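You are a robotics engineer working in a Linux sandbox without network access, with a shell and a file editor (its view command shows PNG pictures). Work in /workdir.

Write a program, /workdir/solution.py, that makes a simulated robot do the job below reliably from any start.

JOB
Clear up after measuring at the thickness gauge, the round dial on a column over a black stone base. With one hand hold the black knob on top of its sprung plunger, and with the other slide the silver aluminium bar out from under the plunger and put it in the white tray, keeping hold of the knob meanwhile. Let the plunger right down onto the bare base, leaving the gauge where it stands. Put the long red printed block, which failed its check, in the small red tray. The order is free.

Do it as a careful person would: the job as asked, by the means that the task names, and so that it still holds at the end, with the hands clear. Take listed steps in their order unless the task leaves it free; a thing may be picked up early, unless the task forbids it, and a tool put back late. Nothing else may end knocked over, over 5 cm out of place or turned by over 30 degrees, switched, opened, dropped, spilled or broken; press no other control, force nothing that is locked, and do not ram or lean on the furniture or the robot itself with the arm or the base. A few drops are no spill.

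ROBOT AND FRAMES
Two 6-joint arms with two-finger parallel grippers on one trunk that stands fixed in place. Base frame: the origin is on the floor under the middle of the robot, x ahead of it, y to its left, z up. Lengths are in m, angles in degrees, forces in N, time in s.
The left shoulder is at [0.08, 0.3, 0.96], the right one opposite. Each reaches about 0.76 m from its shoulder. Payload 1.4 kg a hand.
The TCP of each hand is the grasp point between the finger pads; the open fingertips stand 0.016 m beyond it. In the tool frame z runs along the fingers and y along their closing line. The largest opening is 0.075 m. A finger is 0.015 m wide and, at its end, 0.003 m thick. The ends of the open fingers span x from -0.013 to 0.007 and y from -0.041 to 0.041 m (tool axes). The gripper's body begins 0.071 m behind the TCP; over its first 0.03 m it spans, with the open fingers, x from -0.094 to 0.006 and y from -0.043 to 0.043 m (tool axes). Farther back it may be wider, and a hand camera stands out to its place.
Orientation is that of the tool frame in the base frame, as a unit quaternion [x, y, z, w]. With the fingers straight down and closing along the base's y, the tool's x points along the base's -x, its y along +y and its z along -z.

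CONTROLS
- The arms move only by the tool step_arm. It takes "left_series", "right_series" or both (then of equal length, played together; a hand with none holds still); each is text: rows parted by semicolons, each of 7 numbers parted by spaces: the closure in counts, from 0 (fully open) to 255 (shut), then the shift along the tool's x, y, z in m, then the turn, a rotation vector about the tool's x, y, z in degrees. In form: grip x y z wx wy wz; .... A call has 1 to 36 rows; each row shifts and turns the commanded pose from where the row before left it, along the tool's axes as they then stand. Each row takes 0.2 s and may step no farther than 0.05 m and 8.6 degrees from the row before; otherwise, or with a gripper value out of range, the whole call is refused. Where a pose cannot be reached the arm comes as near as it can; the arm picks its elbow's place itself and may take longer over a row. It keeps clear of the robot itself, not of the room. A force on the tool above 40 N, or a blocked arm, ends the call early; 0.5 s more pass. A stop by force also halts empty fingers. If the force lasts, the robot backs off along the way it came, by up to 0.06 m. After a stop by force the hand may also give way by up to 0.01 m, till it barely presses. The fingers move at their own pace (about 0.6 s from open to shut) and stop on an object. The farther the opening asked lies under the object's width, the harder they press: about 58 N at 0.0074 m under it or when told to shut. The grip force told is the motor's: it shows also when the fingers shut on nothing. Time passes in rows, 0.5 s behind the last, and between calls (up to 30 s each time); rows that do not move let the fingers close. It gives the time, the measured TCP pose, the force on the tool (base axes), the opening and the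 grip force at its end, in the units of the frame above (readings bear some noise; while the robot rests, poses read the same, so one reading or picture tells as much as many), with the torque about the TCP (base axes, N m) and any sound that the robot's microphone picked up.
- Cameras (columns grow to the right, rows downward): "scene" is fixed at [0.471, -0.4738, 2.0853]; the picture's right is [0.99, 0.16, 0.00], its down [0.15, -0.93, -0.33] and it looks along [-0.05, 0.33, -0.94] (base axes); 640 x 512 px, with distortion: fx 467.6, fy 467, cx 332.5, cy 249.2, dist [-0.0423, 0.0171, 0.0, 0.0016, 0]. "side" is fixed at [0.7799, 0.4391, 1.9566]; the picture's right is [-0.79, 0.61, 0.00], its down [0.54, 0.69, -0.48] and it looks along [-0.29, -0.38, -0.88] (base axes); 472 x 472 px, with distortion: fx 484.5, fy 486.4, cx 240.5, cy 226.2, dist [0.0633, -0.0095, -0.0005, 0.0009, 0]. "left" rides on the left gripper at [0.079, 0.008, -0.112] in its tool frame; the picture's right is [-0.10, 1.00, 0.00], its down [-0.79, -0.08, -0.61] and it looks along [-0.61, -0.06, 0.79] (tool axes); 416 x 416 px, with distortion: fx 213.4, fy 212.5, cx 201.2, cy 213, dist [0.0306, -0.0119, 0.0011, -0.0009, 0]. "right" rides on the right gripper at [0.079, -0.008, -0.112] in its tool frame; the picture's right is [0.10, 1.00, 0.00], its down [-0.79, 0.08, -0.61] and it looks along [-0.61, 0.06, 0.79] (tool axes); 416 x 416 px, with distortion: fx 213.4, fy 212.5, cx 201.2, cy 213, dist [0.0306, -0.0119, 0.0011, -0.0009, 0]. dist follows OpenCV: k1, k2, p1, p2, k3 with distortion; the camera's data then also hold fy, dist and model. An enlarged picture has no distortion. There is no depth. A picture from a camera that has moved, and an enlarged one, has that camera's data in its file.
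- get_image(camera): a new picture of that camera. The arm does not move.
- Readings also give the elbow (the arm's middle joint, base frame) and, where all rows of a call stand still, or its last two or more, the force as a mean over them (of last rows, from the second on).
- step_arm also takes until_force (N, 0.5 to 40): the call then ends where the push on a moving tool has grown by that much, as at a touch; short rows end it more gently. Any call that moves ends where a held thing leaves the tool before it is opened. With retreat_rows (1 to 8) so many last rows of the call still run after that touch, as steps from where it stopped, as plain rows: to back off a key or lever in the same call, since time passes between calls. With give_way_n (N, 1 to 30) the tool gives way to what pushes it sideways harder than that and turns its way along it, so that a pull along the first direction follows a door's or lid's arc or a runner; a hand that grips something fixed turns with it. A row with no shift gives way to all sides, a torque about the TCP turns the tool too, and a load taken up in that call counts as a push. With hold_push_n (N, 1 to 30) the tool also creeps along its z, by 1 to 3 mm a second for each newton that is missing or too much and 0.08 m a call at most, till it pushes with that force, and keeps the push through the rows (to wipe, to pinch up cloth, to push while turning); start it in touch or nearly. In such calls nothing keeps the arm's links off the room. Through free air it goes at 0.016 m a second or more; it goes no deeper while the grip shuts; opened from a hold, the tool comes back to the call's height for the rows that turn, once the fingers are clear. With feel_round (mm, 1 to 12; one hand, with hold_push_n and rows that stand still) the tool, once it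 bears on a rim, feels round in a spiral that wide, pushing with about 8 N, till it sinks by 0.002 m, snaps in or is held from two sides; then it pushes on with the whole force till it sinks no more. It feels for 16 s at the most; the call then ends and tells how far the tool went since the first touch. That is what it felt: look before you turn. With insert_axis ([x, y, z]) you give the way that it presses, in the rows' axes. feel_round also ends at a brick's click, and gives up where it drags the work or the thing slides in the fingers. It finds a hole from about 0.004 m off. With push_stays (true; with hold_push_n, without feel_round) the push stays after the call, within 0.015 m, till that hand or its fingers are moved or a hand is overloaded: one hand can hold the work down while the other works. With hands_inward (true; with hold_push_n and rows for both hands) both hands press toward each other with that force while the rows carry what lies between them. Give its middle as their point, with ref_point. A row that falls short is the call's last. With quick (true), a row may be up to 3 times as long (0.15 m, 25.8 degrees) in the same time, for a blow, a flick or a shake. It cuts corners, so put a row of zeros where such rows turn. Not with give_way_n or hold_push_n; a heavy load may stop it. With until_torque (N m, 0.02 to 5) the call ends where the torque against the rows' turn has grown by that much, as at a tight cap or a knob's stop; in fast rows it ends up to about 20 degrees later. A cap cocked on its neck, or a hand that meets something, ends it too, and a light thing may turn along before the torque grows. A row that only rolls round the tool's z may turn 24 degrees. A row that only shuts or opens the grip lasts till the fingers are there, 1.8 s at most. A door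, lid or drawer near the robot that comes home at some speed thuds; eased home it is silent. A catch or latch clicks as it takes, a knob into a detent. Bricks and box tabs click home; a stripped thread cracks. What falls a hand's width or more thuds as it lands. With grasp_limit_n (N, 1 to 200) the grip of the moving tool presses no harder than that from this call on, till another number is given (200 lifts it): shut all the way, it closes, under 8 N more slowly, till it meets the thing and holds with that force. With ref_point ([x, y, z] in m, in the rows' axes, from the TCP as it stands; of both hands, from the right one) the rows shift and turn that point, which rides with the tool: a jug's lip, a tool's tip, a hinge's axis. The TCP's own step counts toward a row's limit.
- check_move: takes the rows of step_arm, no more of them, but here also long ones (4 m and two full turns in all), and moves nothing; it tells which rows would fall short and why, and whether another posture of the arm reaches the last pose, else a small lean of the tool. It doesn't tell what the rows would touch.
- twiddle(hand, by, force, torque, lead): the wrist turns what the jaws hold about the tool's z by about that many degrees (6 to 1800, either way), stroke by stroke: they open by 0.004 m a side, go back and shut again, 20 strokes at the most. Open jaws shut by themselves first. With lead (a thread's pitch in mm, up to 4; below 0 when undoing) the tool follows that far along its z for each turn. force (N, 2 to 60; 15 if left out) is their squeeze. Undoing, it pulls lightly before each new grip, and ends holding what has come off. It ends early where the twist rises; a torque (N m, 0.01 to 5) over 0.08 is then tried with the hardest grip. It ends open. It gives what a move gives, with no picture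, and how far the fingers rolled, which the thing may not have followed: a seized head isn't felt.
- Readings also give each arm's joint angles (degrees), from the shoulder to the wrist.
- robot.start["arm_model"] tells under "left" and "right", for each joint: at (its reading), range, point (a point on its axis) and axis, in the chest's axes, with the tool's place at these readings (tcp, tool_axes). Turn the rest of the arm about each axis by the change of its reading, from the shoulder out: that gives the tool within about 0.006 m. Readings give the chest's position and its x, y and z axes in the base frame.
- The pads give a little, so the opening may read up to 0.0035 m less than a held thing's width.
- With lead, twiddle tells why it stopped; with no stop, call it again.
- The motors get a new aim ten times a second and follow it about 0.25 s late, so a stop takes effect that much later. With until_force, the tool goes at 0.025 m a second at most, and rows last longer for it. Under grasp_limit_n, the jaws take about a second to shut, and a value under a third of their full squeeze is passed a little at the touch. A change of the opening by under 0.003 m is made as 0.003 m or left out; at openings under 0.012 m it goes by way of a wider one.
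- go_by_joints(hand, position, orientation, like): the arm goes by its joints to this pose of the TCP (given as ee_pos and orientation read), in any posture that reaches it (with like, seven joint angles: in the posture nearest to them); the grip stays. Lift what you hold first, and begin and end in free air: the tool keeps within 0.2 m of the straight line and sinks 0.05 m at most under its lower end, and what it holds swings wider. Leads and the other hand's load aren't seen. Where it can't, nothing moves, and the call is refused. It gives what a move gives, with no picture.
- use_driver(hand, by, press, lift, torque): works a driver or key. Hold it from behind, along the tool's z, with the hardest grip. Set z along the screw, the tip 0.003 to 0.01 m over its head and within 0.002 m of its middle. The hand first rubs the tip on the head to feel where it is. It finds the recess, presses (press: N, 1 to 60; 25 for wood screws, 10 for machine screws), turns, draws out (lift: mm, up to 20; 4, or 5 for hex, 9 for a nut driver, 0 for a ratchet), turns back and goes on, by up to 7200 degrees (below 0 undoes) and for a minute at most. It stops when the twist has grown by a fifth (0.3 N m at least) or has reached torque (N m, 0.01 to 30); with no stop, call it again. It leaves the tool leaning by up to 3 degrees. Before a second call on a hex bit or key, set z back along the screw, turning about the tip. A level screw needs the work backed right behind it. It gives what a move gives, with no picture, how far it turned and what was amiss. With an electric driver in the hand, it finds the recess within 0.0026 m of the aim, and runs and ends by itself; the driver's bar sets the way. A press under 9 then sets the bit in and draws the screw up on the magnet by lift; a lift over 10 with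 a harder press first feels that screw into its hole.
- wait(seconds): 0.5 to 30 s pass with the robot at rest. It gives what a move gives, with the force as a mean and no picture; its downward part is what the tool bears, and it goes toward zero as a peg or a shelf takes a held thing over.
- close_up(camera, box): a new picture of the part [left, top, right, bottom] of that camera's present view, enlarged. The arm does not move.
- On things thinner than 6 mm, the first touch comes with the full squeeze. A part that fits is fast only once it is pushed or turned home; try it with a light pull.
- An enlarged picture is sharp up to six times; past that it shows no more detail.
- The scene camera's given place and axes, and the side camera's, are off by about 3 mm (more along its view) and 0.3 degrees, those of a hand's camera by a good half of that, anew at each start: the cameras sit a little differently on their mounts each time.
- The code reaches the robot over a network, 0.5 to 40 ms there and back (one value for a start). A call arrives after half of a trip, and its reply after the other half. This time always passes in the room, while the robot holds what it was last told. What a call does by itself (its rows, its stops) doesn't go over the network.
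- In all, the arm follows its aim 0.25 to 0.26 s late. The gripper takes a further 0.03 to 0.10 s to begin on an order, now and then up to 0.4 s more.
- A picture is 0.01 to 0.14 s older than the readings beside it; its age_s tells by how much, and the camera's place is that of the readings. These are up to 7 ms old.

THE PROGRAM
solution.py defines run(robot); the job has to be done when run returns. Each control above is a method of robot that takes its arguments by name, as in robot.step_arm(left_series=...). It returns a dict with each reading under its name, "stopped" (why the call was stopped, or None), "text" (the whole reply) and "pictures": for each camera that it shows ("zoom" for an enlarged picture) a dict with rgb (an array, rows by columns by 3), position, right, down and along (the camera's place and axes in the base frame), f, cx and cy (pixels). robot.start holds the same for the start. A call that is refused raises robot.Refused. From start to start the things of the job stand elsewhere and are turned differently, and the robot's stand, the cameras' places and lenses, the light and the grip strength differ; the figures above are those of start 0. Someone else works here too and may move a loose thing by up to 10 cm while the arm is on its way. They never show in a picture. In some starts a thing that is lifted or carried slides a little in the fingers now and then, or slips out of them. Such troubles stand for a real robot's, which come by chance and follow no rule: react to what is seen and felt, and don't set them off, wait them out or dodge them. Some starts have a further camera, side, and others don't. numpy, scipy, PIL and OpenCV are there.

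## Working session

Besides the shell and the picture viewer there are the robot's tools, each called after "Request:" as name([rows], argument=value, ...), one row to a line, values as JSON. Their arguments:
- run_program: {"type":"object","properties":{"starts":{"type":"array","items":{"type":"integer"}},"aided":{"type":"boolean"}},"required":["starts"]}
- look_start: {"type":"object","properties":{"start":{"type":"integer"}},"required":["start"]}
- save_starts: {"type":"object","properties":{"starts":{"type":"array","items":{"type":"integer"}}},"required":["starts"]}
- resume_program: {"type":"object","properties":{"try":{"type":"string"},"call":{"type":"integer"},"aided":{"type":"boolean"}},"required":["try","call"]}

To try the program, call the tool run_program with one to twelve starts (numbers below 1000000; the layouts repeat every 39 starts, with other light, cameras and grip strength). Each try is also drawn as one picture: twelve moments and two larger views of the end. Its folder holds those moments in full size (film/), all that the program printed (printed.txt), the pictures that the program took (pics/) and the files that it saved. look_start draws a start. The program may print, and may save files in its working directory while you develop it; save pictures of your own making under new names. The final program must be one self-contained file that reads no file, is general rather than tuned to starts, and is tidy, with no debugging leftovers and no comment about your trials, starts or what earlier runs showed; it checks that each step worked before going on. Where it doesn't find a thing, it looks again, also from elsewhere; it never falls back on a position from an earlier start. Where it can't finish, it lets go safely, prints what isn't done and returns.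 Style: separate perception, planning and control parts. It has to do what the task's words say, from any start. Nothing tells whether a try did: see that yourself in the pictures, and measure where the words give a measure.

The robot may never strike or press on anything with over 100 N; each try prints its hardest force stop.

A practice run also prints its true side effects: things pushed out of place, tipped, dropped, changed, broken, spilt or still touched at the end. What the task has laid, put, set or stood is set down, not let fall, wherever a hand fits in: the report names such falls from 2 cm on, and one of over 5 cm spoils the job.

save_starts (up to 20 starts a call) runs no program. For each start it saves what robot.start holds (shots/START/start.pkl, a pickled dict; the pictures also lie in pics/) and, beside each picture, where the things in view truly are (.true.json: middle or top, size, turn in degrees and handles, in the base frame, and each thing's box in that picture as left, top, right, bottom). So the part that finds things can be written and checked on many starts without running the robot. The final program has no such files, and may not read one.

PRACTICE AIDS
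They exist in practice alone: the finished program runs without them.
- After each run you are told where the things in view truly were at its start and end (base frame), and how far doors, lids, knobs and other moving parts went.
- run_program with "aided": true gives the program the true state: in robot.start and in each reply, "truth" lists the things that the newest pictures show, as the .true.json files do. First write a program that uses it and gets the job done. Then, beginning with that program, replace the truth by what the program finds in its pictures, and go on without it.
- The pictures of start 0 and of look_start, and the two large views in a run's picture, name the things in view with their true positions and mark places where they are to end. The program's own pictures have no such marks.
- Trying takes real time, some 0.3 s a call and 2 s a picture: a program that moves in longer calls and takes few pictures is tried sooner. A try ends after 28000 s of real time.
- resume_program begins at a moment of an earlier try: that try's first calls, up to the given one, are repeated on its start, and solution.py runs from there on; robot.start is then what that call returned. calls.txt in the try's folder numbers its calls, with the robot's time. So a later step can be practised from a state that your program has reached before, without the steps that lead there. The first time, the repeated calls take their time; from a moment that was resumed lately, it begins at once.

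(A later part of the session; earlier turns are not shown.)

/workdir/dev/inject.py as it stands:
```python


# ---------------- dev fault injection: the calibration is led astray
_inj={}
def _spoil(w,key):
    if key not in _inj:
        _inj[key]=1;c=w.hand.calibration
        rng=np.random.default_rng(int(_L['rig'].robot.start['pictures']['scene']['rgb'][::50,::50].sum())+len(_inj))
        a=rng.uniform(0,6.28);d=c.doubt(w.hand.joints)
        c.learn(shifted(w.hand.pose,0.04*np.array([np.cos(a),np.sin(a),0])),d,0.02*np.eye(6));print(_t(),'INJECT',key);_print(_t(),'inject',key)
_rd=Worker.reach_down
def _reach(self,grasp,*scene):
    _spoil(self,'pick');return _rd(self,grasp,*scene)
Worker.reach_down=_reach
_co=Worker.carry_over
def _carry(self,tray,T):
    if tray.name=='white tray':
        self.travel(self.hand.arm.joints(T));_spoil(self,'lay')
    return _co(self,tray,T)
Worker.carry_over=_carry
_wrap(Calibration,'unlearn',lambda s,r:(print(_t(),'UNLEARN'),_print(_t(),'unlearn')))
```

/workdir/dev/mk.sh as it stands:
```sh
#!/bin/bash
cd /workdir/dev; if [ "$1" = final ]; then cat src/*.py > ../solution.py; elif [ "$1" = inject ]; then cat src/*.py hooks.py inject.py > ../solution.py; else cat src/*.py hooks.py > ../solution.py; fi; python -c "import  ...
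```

```bash
cd /workdir/dev; ./mk.sh; ls ../runs/037_start823 ../runs/037_start824; cat hooks.py; cat ../runs/037_start823/calls.txt | head -150 | cut -c1-150
```

```text
2766 ../solution.py
../runs/037_start823:
calls.txt
film
film.png
pics
printed.txt
solution.py

../runs/037_start824:
calls.txt
film
film.png
pics
printed.txt
solution.py


# ---------------- dev hooks
import pickle,time,traceback
np.set_printoptions(precision=4,suppress=True,linewidth=200)
_L={'follow':[],'fits':[],'pic':None,'n':0,'rig':None,'truth':None}
_F=open('log.txt','w');_print=print
def print(*a,**k):
    k.pop('file',None);_print(*a,file=_F,**k);_F.flush()
def _wrap(cls,name,after=None,before=None):
    old=getattr(cls,name)
    def new(self,*a,**k):
        if before: before(self,*a,**k)
        r=old(self,*a,**k)
        if after: after(self,r,*a,**k)
        return r
    setattr(cls,name,new)
def _t(): return '%6.1f'%_L['rig'].readings['t']
def _nm(a): return ','.join(getattr(x,'name',getattr(x,'side','')) for x in a if hasattr(x,'name') or hasattr(x,'side'))
class _Px:
    def __init__(s,r): s._r=r
    def __getattr__(s,n): return getattr(s._r,n)
    def close_up(s,**k):
        r=s._r.close_up(**k);t=r.get('truth')
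        if isinstance(t,dict): t=t.get('things',t)
        _L['truth']=t;_L['cam']=k['camera'];return r
def _rig(self,r,robot): _L['rig']=self;self.robot=_Px(robot)
_wrap(Rig,'__init__',_rig)
def _step(self,r,**k):
    ex=[f'{a}: {b}' for a,b in self.readings.items() if a=='stopped' and b or 'reach' in a or 'sound' in a or 'hear' in a]
    if r or ex: print(_t(),'  !!',r,ex)
_wrap(Rig,'step',_step)
def _fol(self,r,post):
    _L['follow'].append((self.side,_L['rig'].readings['t'],np.array(post),self.joints,self.way,self.sag.copy(),self.order,self.closure,_L['rig'].readings[self.side+'_contact_force']))
_wrap(Hand,'follow',_fol)
def _set0(self,*a,**k): _L['n']=len(_L['follow']);_L['m']=difference(self.pose,a[0])[0]
def _set(self,r,goal,w,*a,**k):
    if len(_L['follow'])>_L['n']: print(_t(),'   settle',self.side[0],len(_L['follow'])-_L['n'],np.round(1000*_L['m'],1),'->',np.round(1000*difference(self.pose,goal)[0],1),'%.1f'%self.miss(goal,w))
_wrap(Hand,'settle',_set,_set0)
def _cr0(self,goal,*a,**k): _L['c']=(len(_L['follow']),self.pose[:3,3],goal)
def _cr(self,r,goal,*a,**k):
    n,p,g=_L['c'];d=g[:3,3]-p;d/=np.linalg.norm(d)+1e-9;P=np.array([self.arm.tool(f[3])[:3,3]-p for f in _L['follow'][n:]]);off=P-np.outer(P@d,d)
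    print(_t(),'   creep',self.side[0],len(P),'len %.0f'%(1000*np.linalg.norm(g[:3,3]-p)),'off',np.round(1000*np.linalg.norm(off,axis=1),1),'F',_L['rig'].readings[self.side+'_contact_force'])
_wrap(Hand,'creep',_cr,_cr0)
def _grip(self,r,*a): print(_t(),'   grip',self.side[0],a,'%.1f'%(1000*self.opening),_L['rig'].readings[self.side+'_grip_force'])
_wrap(Hand,'shut',_grip)
def _op(self,r,*a): print(_t(),'   open',self.side[0],['%.1f'%(1e3*x) for x in a],'%.1f'%(1000*self.opening),_L['rig'].readings[self.side+'_grip_force'])
_wrap(Hand,'open',_op)
def _sol(self,r,*a):
    if _L.get('mute'): return
    p=self.picture;_L['last']=r
    uv=r.linearised(r.amounts,4)[0]
    im=p.rgb[:,:,::-1].copy();im[p.covered>0]=(im[p.covered>0]*0.8+np.array([50,20,0])).astype(np.uint8)
    for u,v in uv: cv2.circle(im,(int(u*16),int(v*16)),10,(0,255,0),-1,cv2.LINE_AA,4)
    for h in _L['rig'].hands.values():
        if h.load and _L['cam']==h.side:
            for u,v in Fit(p,[h.held],[],r.things).linearised(np.zeros(0),4)[0]: cv2.circle(im,(int(u*16),int(v*16)),10,(0,200,255),-1,cv2.LINE_AA,4)
    k=len(_L['fits']);cv2.putText(im,f'{k} {_t()} {r.things[0].name} {r.support[0]:.2f}',(4,16),0,0.55,(255,0,255),2)
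    cv2.imwrite(f'fit{k:03d}.jpg',im)
    _L['fits'].append(dict(t=_L['rig'].readings['t'],rgb=cv2.imencode('.png',p.rgb)[1],cov=cv2.imencode('.png',p.covered)[1],eye=p.eye,axes=p.axes,f=p.f,centre=p.centre,start=[(t.name,t.pose) for t in self.start],end=[(t.name,t.pose) for t in r.things],fr=[(g.members,g.pivot,g.twists) for g in self.freedoms],bl=[(t.name,t.pose) for t in self.blockers],support=r.support,seen=r.seen,truth=_L['truth'],cam=_L['cam'],hands={n:(h.pose,h.read_pose,h.joints,h.opening) for n,h in _L['rig'].hands.items()}))
_wrap(Fit,'solved',_sol)
_lik=likeliest
def likeliest(*a):
    _L['mute']=True;r=_lik(*a);_L['mute']=False;_L.setdefault('lik',[]).append(r);return r
_fi=fit_resting
def fit_resting(*a):
    _L['fi']=_fi(*a);return _L['fi']
def _ml0(self,hand,p): _L['h0']=hand.held;_L['lik']=[]
def _ml(self,r,hand,p):
    a,b=_L['h0'],hand.held;T=hand.pose;ax=np.array([np.cross(T[:3,1],Z),T[:3,1],Z])
    print(_t(),'   load',' '.join('%.2f/%d'%(F.support[0],F.seen[0]) for F in _L['lik']),np.round(1000*ax@(b.middle-a.middle),1),'%.1f'%apart(a.pose,b.pose)[1])
_wrap(Eyes,'measure_load',_ml,_ml0)
def _li(self,r,hand,kind,tray,*a):
    F=_L['fi']
    if F is None: return print(_t(),'  round none')
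    _sol(F,F);print(_t(),f'  round#{len(_L["fits"])-1}',tray,r,'%.2f/%d'%(F.support[0],F.seen[0]),np.round(F.things[0].middle,3),'tilt %.0f'%np.degrees(np.arccos(min(F.things[0].pose[2,2],1))))
_wrap(Eyes,'look_round',_li)
def _lk0(self,hand,*a,**k): _L['p0']=hand.pose
def _lk(self,r,hand,*kinds,**k):
    F=_L['last'];sh,sp=difference(_L['p0'],hand.pose)
    print(_t(),f'  look#{len(_L["fits"])-1}',hand.side[0],_nm(kinds),len(r),np.round(F.support,2),F.seen,'corr',np.round(sh*1000,1),np.round(sp,1),'own',np.round(F.amounts[:-6],1))
_wrap(Eyes,'look',_lk,_lk0)
def _ex(self,r,cam,g): print(_t(),f'  examine#{len(_L["fits"])-1}',cam,g.name,'%.2f'%r[1],np.round(r[0][0].middle,3),'%.0f'%yaw_of(r[0][0].pose),np.round(_L['last'].support,2))
_wrap(Eyes,'examine',_ex)
def _mm(self,r,hand): print(_t(),'  mount',hand.side,'%.2f'%_L['last'].score,None if hand.calibration.mount is None else np.round(1000*hand.calibration.mount[:3,3],1))
_wrap(Eyes,'measure_mount',_mm)
for _n in [n for n in vars(Worker) if not n.startswith('_') and n not in('space','travel','look','check_load','run','fallen','check_knob','plunger_rest','withdraw','choose_end')]:
    _wrap(Worker,_n,None,(lambda n:lambda self,*a,**k:print(_t(),n,self.hand.side[0],_nm(a)))(_n))
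_rp=Job.report
def _rep(self,what,sb):
    if sb: _print('NOT DONE',what,sb)
    return _rp(self,what,sb)
Job.report=_rep
def _wf(name,show):
    old=globals()[name]
    def new(*a,**k):
        r=old(*a,**k)
        if r is not None and (type(r) is not tuple or r[0] is not None): print(_t(),'   plan',name,show(r))
        return r
    globals()[name]=new
_g=lambda g:'w%.0f o%.0f hp%s x%.0f'%(g.width*1e3,g.opening*1e3,np.round(heading_and_pitch(g.tool)),1e3*apply(g.tool,PAD)[0])
_wf('choose_grasp',_g);_wf('end_grasp',lambda r:_g(r[0])+' c%.1f'%r[1])
_si=Setback.__init__
def _sb(self,*a): print(_t(),'SETBACK',*a);_print(_t(),str(a[0])[:90]);Exception.__init__(self,*a)
Setback.__init__=_sb
_run=run
def run(robot):
    t=time.time()
    try: _run(robot)
    except Exception as e: traceback.print_exc(file=_F);_print('CRASH',repr(e))
    finally:
        pickle.dump({k:_L[k] for k in('follow','fits')},open('log.pkl','wb'));print('real %.0f s, cpu %.0f'%(time.time()-t,time.process_time()))
1 2.1 s step_arm
2 4.3 s step_arm
3 5.2 s step_arm
4 5.2 s close_up
5 7.5 s close_up
6 8.0 s close_up
7 9.3 s close_up
8 9.6 s close_up
9 10.6 s close_up
10 11.0 s close_up
11 12.8 s close_up
12 13.2 s close_up
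13 13.6 s close_up
14 13.9 s close_up
15 14.2 s close_up
16 15.7 s step_arm
17 18.9 s step_arm
18 19.0 s close_up
19 19.1 s close_up
20 19.3 s close_up
21 19.6 s close_up
22 21.3 s step_arm
23 23.3 s step_arm
24 23.3 s close_up
25 24.4 s step_arm
26 25.5 s step_arm
27 25.6 s close_up
28 26.6 s step_arm
29 27.6 s step_arm
30 28.5 s step_arm
31 29.4 s step_arm
32 31.5 s step_arm
33 33.5 s step_arm
34 36.9 s step_arm
35 36.9 s close_up
36 38.7 s step_arm
37 39.6 s step_arm
38 40.5 s step_arm
39 41.4 s step_arm
40 42.5 s step_arm
41 43.5 s step_arm
42 44.4 s step_arm
43 44.4 s close_up
44 45.5 s step_arm
45 46.7 s step_arm
46 47.6 s step_arm
47 48.6 s step_arm
48 49.5 s step_arm
49 50.9 s step_arm
50 50.9 s close_up
51 52.3 s step_arm
52 53.2 s step_arm
53 53.2 s close_up
54 54.4 s step_arm
55 55.3 s step_arm
56 56.4 s step_arm
57 58.8 s step_arm
58 59.7 s step_arm
59 60.6 s step_arm
60 64.0 s step_arm
61 71.5 s step_arm
62 72.5 s step_arm
63 73.4 s step_arm
64 74.4 s step_arm
65 75.3 s step_arm
66 76.2 s step_arm
67 77.3 s step_arm
68 78.4 s step_arm
69 80.7 s step_arm
70 82.2 s step_arm
71 84.0 s step_arm
72 84.0 s close_up
73 84.2 s close_up
74 84.5 s close_up
75 86.2 s step_arm
76 87.7 s step_arm
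77 87.8 s close_up
78 88.8 s step_arm
79 89.8 s step_arm
80 89.8 s close_up
81 90.9 s step_arm
82 91.8 s step_arm
83 92.7 s step_arm
84 93.6 s step_arm
85 95.5 s step_arm
86 97.5 s step_arm
87 100.9 s step_arm
88 100.9 s close_up
89 102.3 s step_arm
90 103.2 s step_arm
91 104.1 s step_arm
92 104.2 s close_up
93 105.3 s step_arm
94 106.2 s step_arm
95 107.1 s step_arm
96 108.0 s step_arm
97 109.1 s step_arm
98 110.0 s step_arm
99 110.9 s step_arm
100 111.8 s step_arm
101 112.8 s step_arm
102 113.7 s step_arm
103 114.6 s step_arm
104 114.6 s close_up
105 115.5 s close_up
106 116.7 s step_arm
107 119.3 s step_arm
108 119.3 s close_up
109 120.4 s close_up
110 141.9 s step_arm
111 141.9 s close_up
112 142.3 s close_up
113 142.6 s close_up
114 143.2 s close_up
115 174.1 s step_arm
116 186.2 s step_arm
117 187.7 s step_arm
118 187.8 s close_up
119 190.5 s wait
120 190.6 s close_up
121 191.8 s step_arm
122 193.9 s step_arm
123 194.0 s close_up
124 195.8 s close_up
125 196.1 s close_up
126 196.4 s close_up
127 203.0 s step_arm
128 203.0 s close_up
129 203.6 s close_up
130 204.1 s close_up
131 206.2 s close_up
132 206.8 s close_up
133 207.4 s close_up
134 208.1 s close_up
135 208.8 s close_up
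136 211.0 s close_up
137 211.6 s close_up
138 212.1 s close_up
139 212.7 s close_up
140 213.2 s close_up
141 213.7 s close_up
142 214.2 s close_up
143 216.2 s close_up
144 216.8 s close_up
145 217.2 s close_up
146 220.0 s step_arm
147 220.0 s close_up
148 220.6 s close_up
149 221.1 s close_up
150 223.2 s close_up
```

Request:
run_program(starts=[823,824], aided=true)

```text
start 823: the program ran to its end; ended at 401 s after 301 calls; force stops 0; side effects: flake tray was pushed out of place; picture: runs/038_start823/film.png
truly, at the start (base frame, m): thickness gauge lifting knob middle [0.547, -0.32, 1.087], slid to 0.0195 (shut 0.0, open 0.04); profile offcut middle [0.552, -0.31, 0.91], turned -90.0 degrees; flake tray middle [0.699, -0.152, 0.88], turned -23.0 degrees; rough printed block middle [0.622, -0.587, 0.872], turned 72.0 degrees; red parts tray middle [0.621, -0.712, 0.873], turned 180.0 degrees; thickness gauge zero button middle [0.53, -0.32, 1.003], slid to -0.0 (shut 0.0, open 0.003); thickness gauge middle [0.58, -0.32, 0.975], turned -90.0 degrees; assembly bench swatches drawer middle [0.696, 0.33, 0.745], slid to 0.0 (shut 0.0, open 0.33); thickness gauge power switch middle [0.61, -0.32, 1.037], turned to -12.0 degrees (shut -12.0, open 12.0); flexible printed bumper middle [0.8, 0.27, 0.87]; flexible printed bumper middle [0.8, 0.37, 0.87]; assembly bench fittings drawer middle [0.696, -0.22, 0.745], slid to 0.0 (shut 0.0, open 0.33)
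truly, at the end (base frame, m): thickness gauge lifting knob middle [0.547, -0.32, 1.067], slid to -0.0 (shut 0.0, open 0.04); profile offcut middle [0.63, -0.177, 0.874], turned -79.0 degrees; flake tray middle [0.624, -0.176, 0.88], turned -28.0 degrees; rough printed block middle [0.613, -0.713, 0.876], turned 87.0 degrees; red parts tray middle [0.614, -0.712, 0.873], turned 177.0 degrees; thickness gauge zero button middle [0.53, -0.32, 1.003], slid to -0.0 (shut 0.0, open 0.003); thickness gauge middle [0.58, -0.32, 0.975], turned -90.0 degrees; thickness gauge power switch middle [0.61, -0.32, 1.037], turned to -12.0 degrees (shut -12.0, open 12.0)
truly, parts that move: thickness gauge lifting knob slides from 0 (shut) to 40 (open) mm: 19.5 at the start, -0 to 33 on the way, -0 at the end; thickness gauge zero button slides from 0 (shut) to 3 (open) mm: -0 at the start, -0 to -0 on the way, -0 at the end; assembly bench swatches drawer slides from 0 (shut) to 330 (open) mm: 0 at the start, 0 to 0 on the way, 0 at the end; thickness gauge power switch turns from -12 (shut) to 12 (open) degrees: -12 at the start, -12 to -12 on the way, -12 at the end; assembly bench fittings drawer slides from 0 (shut) to 330 (open) mm: 0 at the start, 0 to 0 on the way, 0 at the end; assembly bench prints drawer slides from 0 (shut) to 330 (open) mm: 0 at the start, 0 to 0 on the way, 0 at the end; cell tester cradle spring contact slides from 0 (shut) to 5 (open) mm: -0 at the start, -0 to -0 on the way, -0 at the end; second printed roller bearing slides from 0 (shut) to 6 (open) mm: 0 at the start, 0 to 0 on the way, 0 at the end
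 236.4 the left arm was stopped: stopped in row 9 (left hand): the held thing left the tool; the

start 824: the program ran to its end; ended at 320 s after 314 calls; force stops 0; side effects: none; picture: runs/038_start824/film.png
truly, at the start (base frame, m): thickness gauge lifting knob middle [0.497, 0.08, 1.087], slid to 0.0195 (shut 0.0, open 0.04); profile offcut middle [0.502, 0.09, 0.91], turned -90.0 degrees; flake tray middle [0.563, 0.304, 0.88], turned 153.0 degrees; rough printed block middle [0.566, -0.276, 0.872], turned 180.0 degrees; red parts tray middle [0.483, -0.324, 0.873], turned 174.0 degrees; thickness gauge middle [0.53, 0.08, 0.975], turned -90.0 degrees; assembly bench prints drawer middle [0.646, -0.37, 0.745], slid to 0.0 (shut 0.0, open 0.33); assembly bench fittings drawer middle [0.646, 0.18, 0.745], slid to 0.0 (shut 0.0, open 0.33); thickness gauge power switch middle [0.56, 0.08, 1.037], turned to -12.0 degrees (shut -12.0, open 12.0); printed gear middle [0.76, 0.37, 0.869], turned -90.0 degrees; battery cell middle [0.765, -0.36, 0.869], turned -90.0 degrees; ribbon roll middle [0.78, -0.24, 0.881], turned -90.0 degrees; first printed roller bearing middle [0.79, 0.28, 0.879], slid to 0.0 (shut 0.0, open 0.006); printed roller middle [0.79, 0.28, 0.868], turned -90.0 degrees; battery cell middle [0.765, -0.45, 0.869], turned -90.0 degrees; printed bracket middle [0.75, 0.12, 0.877], turned -90.0 degrees
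truly, at the end (base frame, m): thickness gauge lifting knob middle [0.497, 0.08, 1.067], slid to -0.0 (shut 0.0, open 0.04); profile offcut middle [0.516, 0.228, 0.87], turned 14.0 degrees; flake tray middle [0.569, 0.325, 0.88], turned 157.0 degrees; rough printed block middle [0.486, -0.322, 0.876], turned 75.0 degrees; red parts tray middle [0.486, -0.323, 0.873], turned 165.0 degrees; thickness gauge zero button middle [0.481, 0.08, 1.003], slid to -0.0 (shut 0.0, open 0.003); thickness gauge middle [0.53, 0.08, 0.975], turned -90.0 degrees; thickness gauge power switch middle [0.56, 0.08, 1.037], turned to -12.0 degrees (shut -12.0, open 12.0); assembly bench prints drawer middle [0.646, -0.37, 0.745], slid to 0.0 (shut 0.0, open 0.33)
truly, parts that move: thickness gauge lifting knob slides from 0 (shut) to 40 (open) mm: 19.5 at the start, -0 to 28.3 on the way, -0 at the end; assembly bench prints drawer slides from 0 (shut) to 330 (open) mm: 0 at the start, 0 to 0 on the way, 0 at the end; assembly bench fittings drawer slides from 0 (shut) to 330 (open) mm: 0 at the start, 0 to 0 on the way, 0 at the end; thickness gauge power switch turns from -12 (shut) to 12 (open) degrees: -12 at the start, -12 to -12 on the way, -12 at the end; first printed roller bearing slides from 0 (shut) to 6 (open) mm: 0 at the start, 0 to 0 on the way, 0 at the end; thickness gauge zero button slides from 0 (shut) to 3 (open) mm: -0 at the start, -0 to -0 on the way, -0 at the end; second printed roller bearing slides from 0 (shut) to 6 (open) mm: 0 at the start, 0 to 0 on the way, 0 at the end; third printed roller bearing slides from 0 (shut) to 6 (open) mm: 0 at the start, 0 to 0 on the way, 0 at the end
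  30.9 the block is not where it was
 113.8 the white tray is not to be seen
 150.7 the white tray is not to be seen
 254.2 the white tray is not where it was
CRASH AttributeError("'NoneType' object has no attribute 'pose'")
```

```bash
cd /workdir/runs; cat 038_start823/log.txt | cut -c1-190 | grep -v "settle\|creep" | sed -n 1,200p
```

```text
   4.3 locate r gauge
   4.3 park r 
   5.2   examine#0 scene gauge 0.75 [ 0.582 -0.322  0.975] 0 [0.75 0.7  0.75]
   5.2   examine#1 scene red tray 0.78 [ 0.627 -0.714  0.873] 0 [0.78]
   5.2   examine#3 scene block 0.85 [ 0.626 -0.588  0.872] -18 [0.3]
   5.2   examine#4 scene white tray 0.65 [ 0.702 -0.153  0.88 ] 68 [0.65]
   5.2 put r block,red tray
   5.2 trace r block
   5.2 locate r block
   5.2   examine#6 scene block 0.85 [ 0.626 -0.588  0.872] -18 [0.31]
   5.2   examine#8 side block 0.69 [ 0.621 -0.592  0.872] -18 [0.21]
   5.2 pick r block,red tray
   5.2 locate r red tray
   5.2   examine#9 scene red tray 0.77 [ 0.627 -0.714  0.873] 0 [0.77]
   5.2   examine#10 side red tray 0.67 [ 0.621 -0.717  0.873] 0 [0.67]
   5.2    plan choose_grasp w40 o66 hp[ 0. 30.] x0
  14.8    open r [] 75.1 0.2
  14.8 view r block
  18.0   mount right 0.86 [ 0.4  1.2 -1. ]
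  18.0   look#12 r block 1 [0.82] [171] corr [-6.7 -4.8 20.3] [ 0.4 -3.7 -0.2] own [ 0.1 -0.   0. ]
  18.0   examine#13 scene red tray 0.76 [ 0.627 -0.714  0.873] 0 [0.76]
  18.0   examine#14 side red tray 0.67 [ 0.621 -0.718  0.873] 0 [0.67]
  18.0    plan choose_grasp w40 o66 hp[ 0. 30.] x0
  18.0 reach_down r block
  20.1    open r ['66.0'] 66.1 0.0
  21.9   look#15 r block 1 [0.72] [215] corr [-0.1 -1.2 -3.6] [-0.1  0.  -0.5] own [-0.1  0.1  0.2]
  21.9 align r block
  23.9   look#16 r block 1 [0.75] [244] corr [ 0.8  1.4 -0.3] [-0.1 -0.   0.2] own [-0.2 -0.3 -0.1]
  23.9 descend r 
  27.8 take r block
  29.9    grip r (40,) 39.1 35.5
  29.9 depart r 
  31.9 lay r red tray
  31.9 carry_over r red tray
  35.0    load 0.89/55 [ 0.4 -0.1  0.5] 0.3
  35.0   look#17 r red tray 1 [0.74] [208] corr [ 0.8  1.1 -3.5] [ 0.2 -0.   0.3] own [-0.1 -0.  -0.2]
  35.0 align r red tray
  36.2    load 0.92/61 [0.  0.1 0.4] 0.4
  36.2   look#18 r red tray 1 [0.73] [236] corr [ 0.7 -0.1 -1. ] [ 0.1  0.4 -0.1] own [-0.2  0.1 -0. ]
  36.2 descend r 
  44.9 let_go r 
  45.9    open r ['43.0'] 41.8 0.1
  45.9 rise_from r red tray
  47.7 depart r 
  48.6   look#19 r red tray 1 [0.82] [163] corr [3.  0.1 0.5] [-0.  -0.2  0.3] own [-1.6  0.5 -0.5]
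  48.6   round#20 0.021 True 0.94/38 [ 0.621 -0.713  0.876] tilt 0
  48.6 stand_down l 
  48.6 stand_down r 
  48.6    plan end_grasp w20 o58 hp[-151.   26.] x48 c7.3
  48.6    plan end_grasp w20 o67 hp[-141.   14.] x48 c9.8
  48.6 park l 
  55.0 locate l white tray
  55.0   examine#21 scene white tray 0.64 [ 0.703 -0.153  0.88 ] 68 [0.64]
  55.0   examine#22 side white tray 0.73 [ 0.698 -0.157  0.88 ] 67 [0.73]
  55.0 locate r gauge
  55.0   examine#23 scene gauge 0.76 [ 0.582 -0.322  0.975] 0 [0.76 0.7  0.74]
  55.0   examine#24 side gauge 0.71 [ 0.579 -0.324  0.975] 0 [0.71 0.71 0.69]
  55.0 spheres_at_knob r 
  55.0 choose_grip r 
  55.0    plan end_grasp w20 o67 hp[-141.   14.] x48 c9.8
  55.0    plan end_grasp w20 o40 hp[180.  34.] x48 c1.7
  55.0    plan end_grasp w20 o67 hp[-141.   14.] x48 c9.8
  55.0    plan end_grasp w20 o40 hp[180.  34.] x48 c1.7
  55.0 move_tray r white tray
  87.3    open r [] 74.8 0.1
  89.3 view r white tray
 101.4   look#25 r white tray 1 [0.58] [399] corr [-2.4  0.3  2. ] [ 0.2 -0.9  0.1] own [ 0.3  0.1 -0.2]
 101.4 reach_down r white tray
 104.2    open r ['28.0'] 27.8 0.2
 106.1   look#26 r white tray 1 [0.69] [312] corr [-0.2  0.7 -0. ] [ 0.1  0.  -0.1] own [ 0.  -0.1  0.2]
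 106.1 align r white tray
 110.0   look#27 r white tray 1 [0.69] [301] corr [-0.1 -0.3 -0.7] [ 0.1  0.2 -0. ] own [-0.1  0.1  0. ]
 110.0 descend r 
 113.9 take r white tray
 116.9    grip r (20,) 2.6 22.4
 135.6    open r ['20.0'] 20.6 0.0
 135.6 rise_from r white tray
 137.4 depart r 
 139.0   look#28 r white tray 1 [0.62] [360] corr [0.4 0.  0.7] [-0.2 -0.2 -0. ] own [-0.  -0.1 -0. ]
 139.0 park r 
 145.8 hold_knob r 
 145.8 choose_grip r 
 147.1    open r [] 75.1 0.0
 147.1 view r gauge,plunger,bar
 149.5   look#29 r gauge,plunger,bar 3 [0.61 0.56 0.65] [278 103 230] corr [-0.7 -1.6  3. ] [ 0.1 -1.2 -0.3] own [ 0.4  0.  -0.6 -0.   0.4  0.3 -0.1]
 152.1   look#30 r gauge,plunger 2 [0.83 0.69] [179  87] corr [-0.2  0.1 -0.3] [-0.2 -0.   0.1] own [-0.  0. -0. -0.]
 154.5   look#31 r gauge,plunger 2 [0.8  0.67] [210 123] corr [-0.   1.1 -1. ] [ 0.  -0.3  0. ] own [-0.1  0.  -0.2  0.1]
 154.5 align r gauge,plunger
 157.6   look#32 r gauge,plunger 2 [0.78 0.65] [215 130] corr [-0.   0.5  0.2] [ 0.  -0.2  0.1] own [-0.1 -0.  -0.1 -0. ]
 162.6    grip r (20,) 21.5 15.6
 162.6 trace l bar
 162.6 reach_for_bar l 
 162.6    plan end_grasp w20 o67 hp[-141.   14.] x48 c9.9
 164.2    open l [] 75.1 0.1
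 164.2 view l gauge,bar,plunger
 169.7   mount left 0.82 [ 0.6  0.  -0.8]
 169.7   look#34 l gauge,bar,plunger 3 [0.66 0.71 0.47] [456 161  54] corr [-1.6  2.6 -0.8] [-1.5  2.1  1.1] own [-0.   0.   0.2 -0.4  0.1 -0.2 -0.5]
 169.7    plan end_grasp w20 o68 hp[-141.   12.] x48 c10.1
 172.7    open l ['67.7'] 67.9 0.2
 174.2 close_in l 
 174.2   look#35 l gauge,bar,plunger 2 [0.67 0.73 0.36] [483 151  46] corr [ 0.   0.2 -0.7] [ 0.2  0.1 -0.1] own [ 0.1  0.1  0.4 -0.2 -0.   0.   0. ]
 174.2    plan end_grasp w20 o67 hp[-142.   14.] x48 c9.9
 174.2 align l gauge,bar,plunger
 182.8   look#36 l gauge,bar,plunger 3 [0.55 0.69 0.6 ] [441 128  29] corr [-0.3  0.1 -0.5] [ 0.2  0.  -0.1] own [ 0.1  0.3  0.  -0.   0.   0.   0. ]
 182.8 move_plunger r 
 188.4 slide_bar_out l 
 188.4 take_end l 
 195.9 take l bar
 198.4    grip l (40,) 19.4 36.1
 198.4    load 0.10/13 0.49/19 [0. 0. 0.] 0.0
 198.4   look#37 l gauge,plunger 2 [0.57 0.62] [349  15] corr [-0.1 -0.9 -0.4] [-0.3  0.2  0. ] own [-0.  -0.2  0.4 -0.4]
 208.1 let_go l 
 209.2    open l ['40.0'] 40.3 0.0
 209.2 close_in l 
 209.2   look#38 l gauge,bar,plunger 2 [0.6  0.65 0.26] [401 132  21] corr [-2.1 -0.8  1. ] [-0.1  0.2 -0.4] own [-0.7  2.   0.1 -0.   0.2 -0.1  0.2]
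 209.2    plan end_grasp w20 o40 hp[180.  32.] x48 c2.3
 209.2 align l gauge,bar,plunger
 216.4   look#39 l gauge,bar,plunger 3 [0.42 0.75 0.6 ] [357  47  44] corr [ 2.2  2.8 -1.4] [ 0.3 -0.9  0.2] own [-0.   0.5 -0.3 -0.3  0.  -0.2  0.2]
 221.3   look#40 l gauge,bar,plunger 3 [0.46 0.74 0.57] [382  35  43] corr [-1.9 -1.  -0.6] [-0.1 -0.  -0.1] own [-0.1  0.1  0.4  0.   0.6  0.2 -0.3]
 222.6   look#41 l gauge,bar,plunger 3 [0.46 0.72 0.52] [385  36  46] corr [-0.8 -0.4 -0.1] [-0.1 -0.  -0.1] own [ 0.   0.   0.1  0.1  0.3  0.  -0.1]
 222.6 take_end l 
 222.6 take l bar
 224.9    grip l (40,) 19.4 35.8
 224.9    load 0.67/19 0.72/18 [0.  0.  0.4] 0.2
 224.9   look#42 l gauge,plunger 2 [0.57 0.48] [359  25] corr [-0.3  0.1 -0.2] [ 0.   0.1 -0. ] own [ 0.2  0.2 -0.1  0. ]
 230.4 depart l 
 232.5 put l bar,white tray
 232.5 locate l white tray
 232.5   examine#43 scene white tray 0.65 [ 0.588 -0.074  0.88 ] 89 [0.65]
 232.5   examine#44 side white tray 0.83 [ 0.584 -0.078  0.88 ] 89 [0.83]
 232.5 lay l white tray
 232.5 carry_over l white tray
 236.4   !! stopped in row 9 (left hand): the held thing left the tool; the commanded pose is now the measured one ['stopped: stopped in row 9 (left hand): the held thing left the tool; the 
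 236.4 SETBACK the left arm was stopped: stopped in row 9 (left hand): the held thing left the tool; the commanded pose is now the measured one
 236.4 recover l 
 237.5    open l ['25.0'] 24.9 0.0
 237.5 recover r 
 237.5 trace l bar
 237.5 inspect l bar
 238.8    open l [] 75.1 0.1
 240.6   look#45 l white tray 1 [0.55] [444] corr [ -2.4 -10.2   2.3] [-1.1  0.  -0. ] own [ 0.3  1.9 -2.9]
 240.6   round#46 0.021 False 0.18/205 [ 0.568 -0.071  0.894] tilt 31
 240.6   round#47 0.054 False 0.08/56 [ 0.562 -0.05   0.9  ] tilt 29
 240.6 locate l bar
 240.6   examine#48 side bar 0.02 [ 0.58  -0.081  0.873] 129 [0.02]
 240.6 park l 
 265.2   examine#49 scene bar -0.00 [ 0.58  -0.081  0.873] 128 [0.01]
 265.2   examine#50 side bar 0.02 [ 0.582 -0.083  0.873] 130 [0.02]
 265.2   examine#51 scene bar 0.91 [ 0.513 -0.147  0.87 ] -37 [0.91]
 265.2 put l bar,white tray
 265.2 trace l bar
 265.2 locate l bar
 265.2   examine#52 scene bar 0.90 [ 0.513 -0.147  0.87 ] -37 [0.9]
 265.2   examine#53 side bar 0.77 [ 0.511 -0.15   0.87 ] -37 [0.77]
 265.2 pick l bar,white tray
 265.2 locate l white tray
 265.2   examine#54 scene white tray 0.60 [ 0.595 -0.056  0.88 ] 85 [0.6]
 265.2   examine#55 side white tray 0.82 [ 0.59 -0.06  0.88] 85 [0.82]
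 265.2    plan choose_grasp w20 o32 hp[ 0. 40.] x0
 271.6    open l [] 75.1 0.1
 271.6 view l bar
 275.2   look#56 l bar 1 [0.85] [647] corr [ 3.8  4.3 -0.2] [ 0.1 -0.3  1. ] own [-0.4 -0.5 -0.3]
 275.2   examine#57 scene white tray 0.62 [ 0.595 -0.056  0.88 ] 85 [0.62]
 275.2   examine#58 side white tray 0.82 [ 0.59 -0.06  0.88] 85 [0.82]
 275.2    plan choose_grasp w20 o46 hp[ 0. 40.] x0
 275.2 reach_down l bar
 278.6    open l ['46.0'] 47.0 0.1
 280.4   look#59 l bar 1 [0.81] [382] corr [-1.5 -1.7 -0.1] [ 0.2 -0.2 -0.1] own [ 0.2  0.2 -0.1]
 280.4 align l bar
 282.5   look#60 l bar 1 [0.76] [504] corr [ 0.1  0.  -0.2] [-0.   0.1 -0.1] own [-0.  0.  0.]
 282.5 descend l 
 286.4 take l bar
 288.3    grip l (40,) 19.4 36.2
 288.3 depart l 
 290.1 lay l white tray
 290.1 carry_over l white tray
 293.9    load 0.64/80 0.67/79 [-0.6  0.  -1.2] 0.2
 293.9   look#61 l white tray 1 [0.58] [398] corr [-3.2 -3.7  0.6] [ 0.6  0.5 -0.1] own [ 0.5  0.8 -0.5]
 293.9 align l white tray
 296.7    load 0.69/85 0.70/89 [ 0.2  0.2 -0. ] 0.2
 296.7   look#62 l white tray 1 [0.68] [378] corr [-0.1  0.3  0.2] [ 0.  -0.1  0.1] own [ 0.1 -0.  -0.1]
 296.7 descend l 
 307.3 let_go l 
 308.4    open l ['25.0'] 25.2 0.0
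 308.4 rise_from l white tray
 310.4 depart l 
 312.1   look#63 l white tray 1 [0.68] [412] corr [ 0.5 -0.   0.6] [-0.1 -0.2 -0. ] own [-0.  -0.3 -0. ]
 312.1   round#64 0.021 True 0.86/361 [ 0.592 -0.064  0.875] tilt 1
 312.1 park l 
 317.6 lower_plunger r 
 317.6 move_plunger r 
 324.9 leave_knob r 
 326.2    open r [] 75.1 0.1
 326.2 depart r 
 328.5   look#65 r gauge,plunger 2 [0.66 0.6 ] [183  72] corr [ 0.6 -0.7 -0. ] [ 0.  -0.  -0.3] own [ 0.2 -0.4  0.2  0.5]
 328.5 stand_down l 
 328.5 stand_down r 
 328.5 park l 
 329.7 park r 
 332.5 locate r white tray
```

View /workdir/runs/037_start823/film.png

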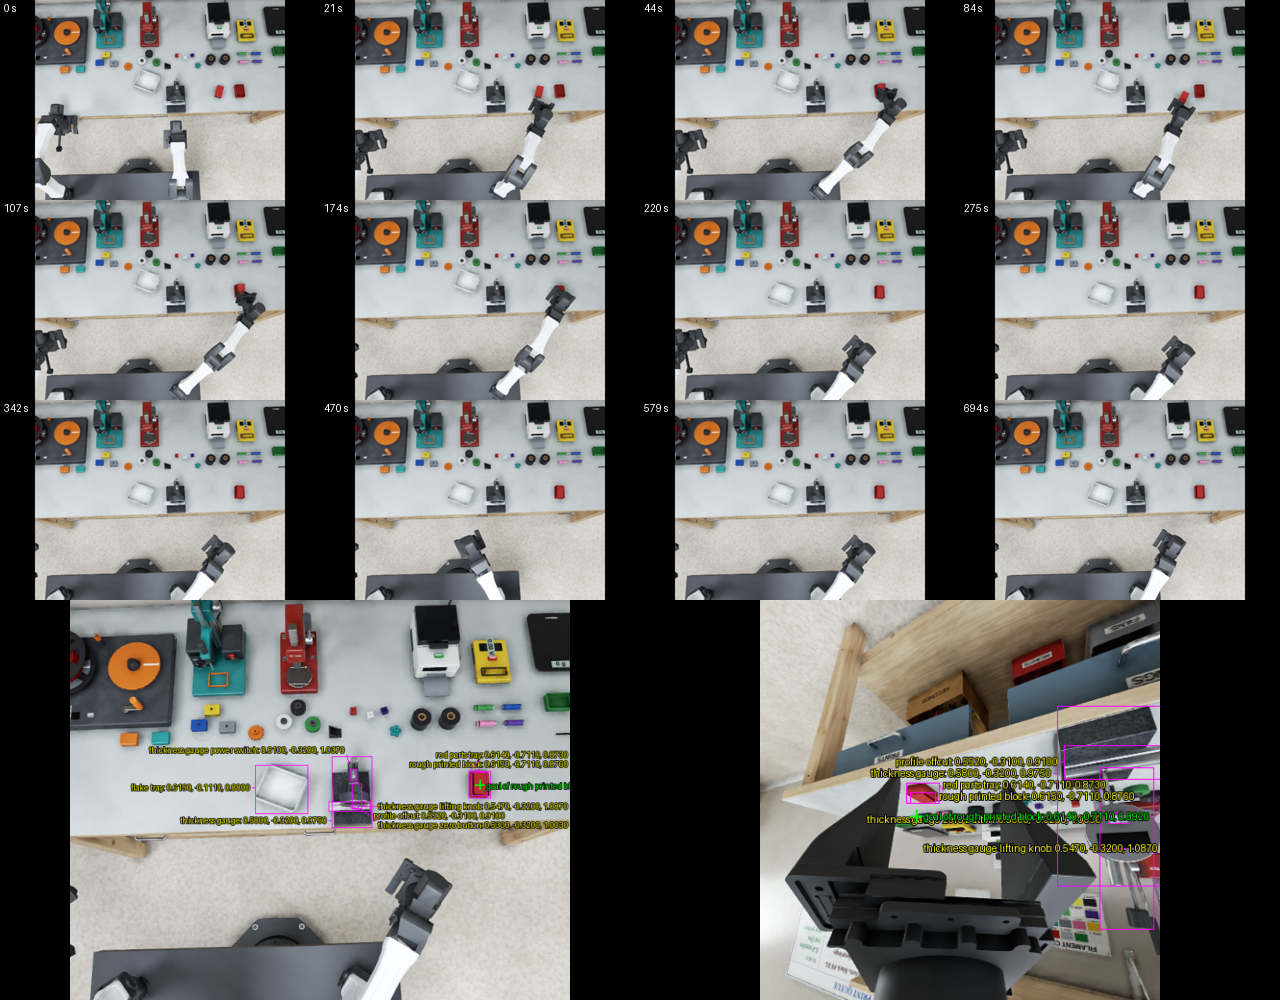

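```bash
cd /workdir/runs; cat 038_start823/log.txt | cut -c1-190 | sed -n '/332.5 locate r white tray/,$p'; ls 037_start823/pics | sed -n 1,90p | tr '\n' ' '; cat ../dev/zm.py
```

```text
 332.5 locate r white tray
 332.5   examine#66 scene white tray 0.65 [ 0.595 -0.056  0.88 ] 85 [0.65]
 332.5   examine#67 side white tray 0.84 [ 0.59 -0.06  0.88] 84 [0.84]
 332.5 move_tray r white tray
 335.1    open r [] 75.1 0.1
 335.1 view r white tray
 340.2   look#68 r white tray 1 [0.53] [324] corr [-1.3 -7.4 -4.3] [-0.7 -0.2 -0.8] own [ 0.3  0.7 -0.1]
 340.2 reach_down r white tray
 344.7    open r ['28.0'] 27.0 0.1
 346.7   look#69 r white tray 1 [0.65] [310] corr [-0.7  1.4  0.8] [0.1 1.1 0.4] own [-0.3 -0.1 -0.2]
 346.7 align r white tray
 352.4    settle r 6 [ 1.2 -2.   0.2] -> [ 0.   0.3 -0.6] 1.0
 352.4   look#70 r white tray 1 [0.67] [320] corr [-0.5  0.1  0.6] [0.  0.1 0.1] own [ 0.1 -0.  -0.1]
 352.4 descend r 
 353.5    creep r 1 len 6 off [0.4] F [-0.6, 0.3, 2.0]
 354.4    creep r 1 len 8 off [0.7] F [1.1, -0.1, 2.2]
 355.3    creep r 1 len 9 off [0.7] F [-1.9, -1.1, 1.7]
 356.2    creep r 1 len 7 off [0.4] F [0.0, 0.4, 2.0]
 356.2 take r white tray
 359.3    grip r (20,) 2.3 22.2
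 381.4    settle r 3 [ 4.5 -0.1  1.3] -> [2.4 0.7 1.4] 1.9
 381.4    creep r 24 len 124 off [0.8 0.9 0.8 0.6 0.8 0.8 0.7 1.7 0.2 0.5 0.5 1.6 1.9 2.7 3.7 2.8 4.2 3.6 3.7 4.3 3.1 2.8 2.8 2.5] F [-3.2, 1.0, 5.9]
 382.5    open r ['20.0'] 20.3 0.1
 382.5 rise_from r white tray
 384.3    creep r 2 len 12 off [2.6 2.6] F [4.3, 2.2, 2.5]
 384.3 depart r 
 386.2   look#71 r white tray 1 [0.81] [236] corr [5.3 3.2 0. ] [0.1 0.1 0.6] own [-2.5 -0.8 -1.1]
 386.2 park r 
 398.5 park l 
 399.5 park r 
real 1422 s, cpu 114
000_left.json 000_left.png 000_right.json 000_right.png 000_scene.json 000_scene.png 000_side.json 000_side.png 005_zoom.json 005_zoom.png 006_zoom.json 006_zoom.png 007_zoom.json 007_zoom.png 008_zoom.json 008_zoom.png 009_zoom.json 009_zoom.png 010_zoom.json 010_zoom.png 012_zoom.json 012_zoom.png 013_zoom.json 013_zoom.png 014_zoom.json 014_zoom.png 015_zoom.json 015_zoom.png 016_zoom.json 016_zoom.png 017_zoom.json 017_zoom.png 021_zoom.json 021_zoom.png 022_zoom.json 022_zoom.png 023_zoom.json 023_zoom.png 024_zoom.json 024_zoom.png 028_zoom.json 028_zoom.png 031_zoom.json 031_zoom.png 041_zoom.json 041_zoom.png 051_zoom.json 051_zoom.png 059_zoom.json 059_zoom.png 062_zoom.json 062_zoom.png 086_zoom.json 086_zoom.png 087_zoom.json 087_zoom.png 088_zoom.json 088_zoom.png 091_zoom.json 091_zoom.png 095_zoom.json 095_zoom.png 105_zoom.json 105_zoom.png 109_zoom.json 109_zoom.png 123_zoom.json 123_zoom.png 124_zoom.json 124_zoom.png 127_zoom.json 127_zoom.png 128_zoom.json 128_zoom.png 132_zoom.json 132_zoom.png 133_zoom.json 133_zoom.png 134_zoom.json 134_zoom.png 135_zoom.json 135_zoom.png 141_zoom.json 141_zoom.png 143_zoom.json 143_zoom.png 146_zoom.json 146_zoom.png 147_zoom.json 147_zoom.png import glob,cv2,numpy as np,os,sys
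d=sorted(glob.glob('/workdir/runs/'+sys.argv[1]+'*'))[-1];a,b=map(float,sys.argv[2:4]);S=int(sys.argv[4]) if len(sys.argv)>4 else 170;C=1400//S
z=sorted(glob.glob(d+'/pics/*zoom.png'));ts=[float(c[1]) for c in map(str.split,open(d+'/calls.txt')) if c[3]=='close_up']
ims=[]
for f,t in zip(z,ts):
    if a<t<b:
        im=cv2.resize(cv2.imread(f),(S,S),interpolation=cv2.INTER_AREA);cv2.putText(im,'%.0f'%t,(3,16),0,0.55,(255,0,255),2);ims.append(im)
while len(ims)%C: ims.append(np.zeros_like(ims[0]))
cv2.imwrite('/workdir/view/a.png',np.vstack([np.hstack(ims[i:i+C]) for i in range(0,len(ims),C)]))
```

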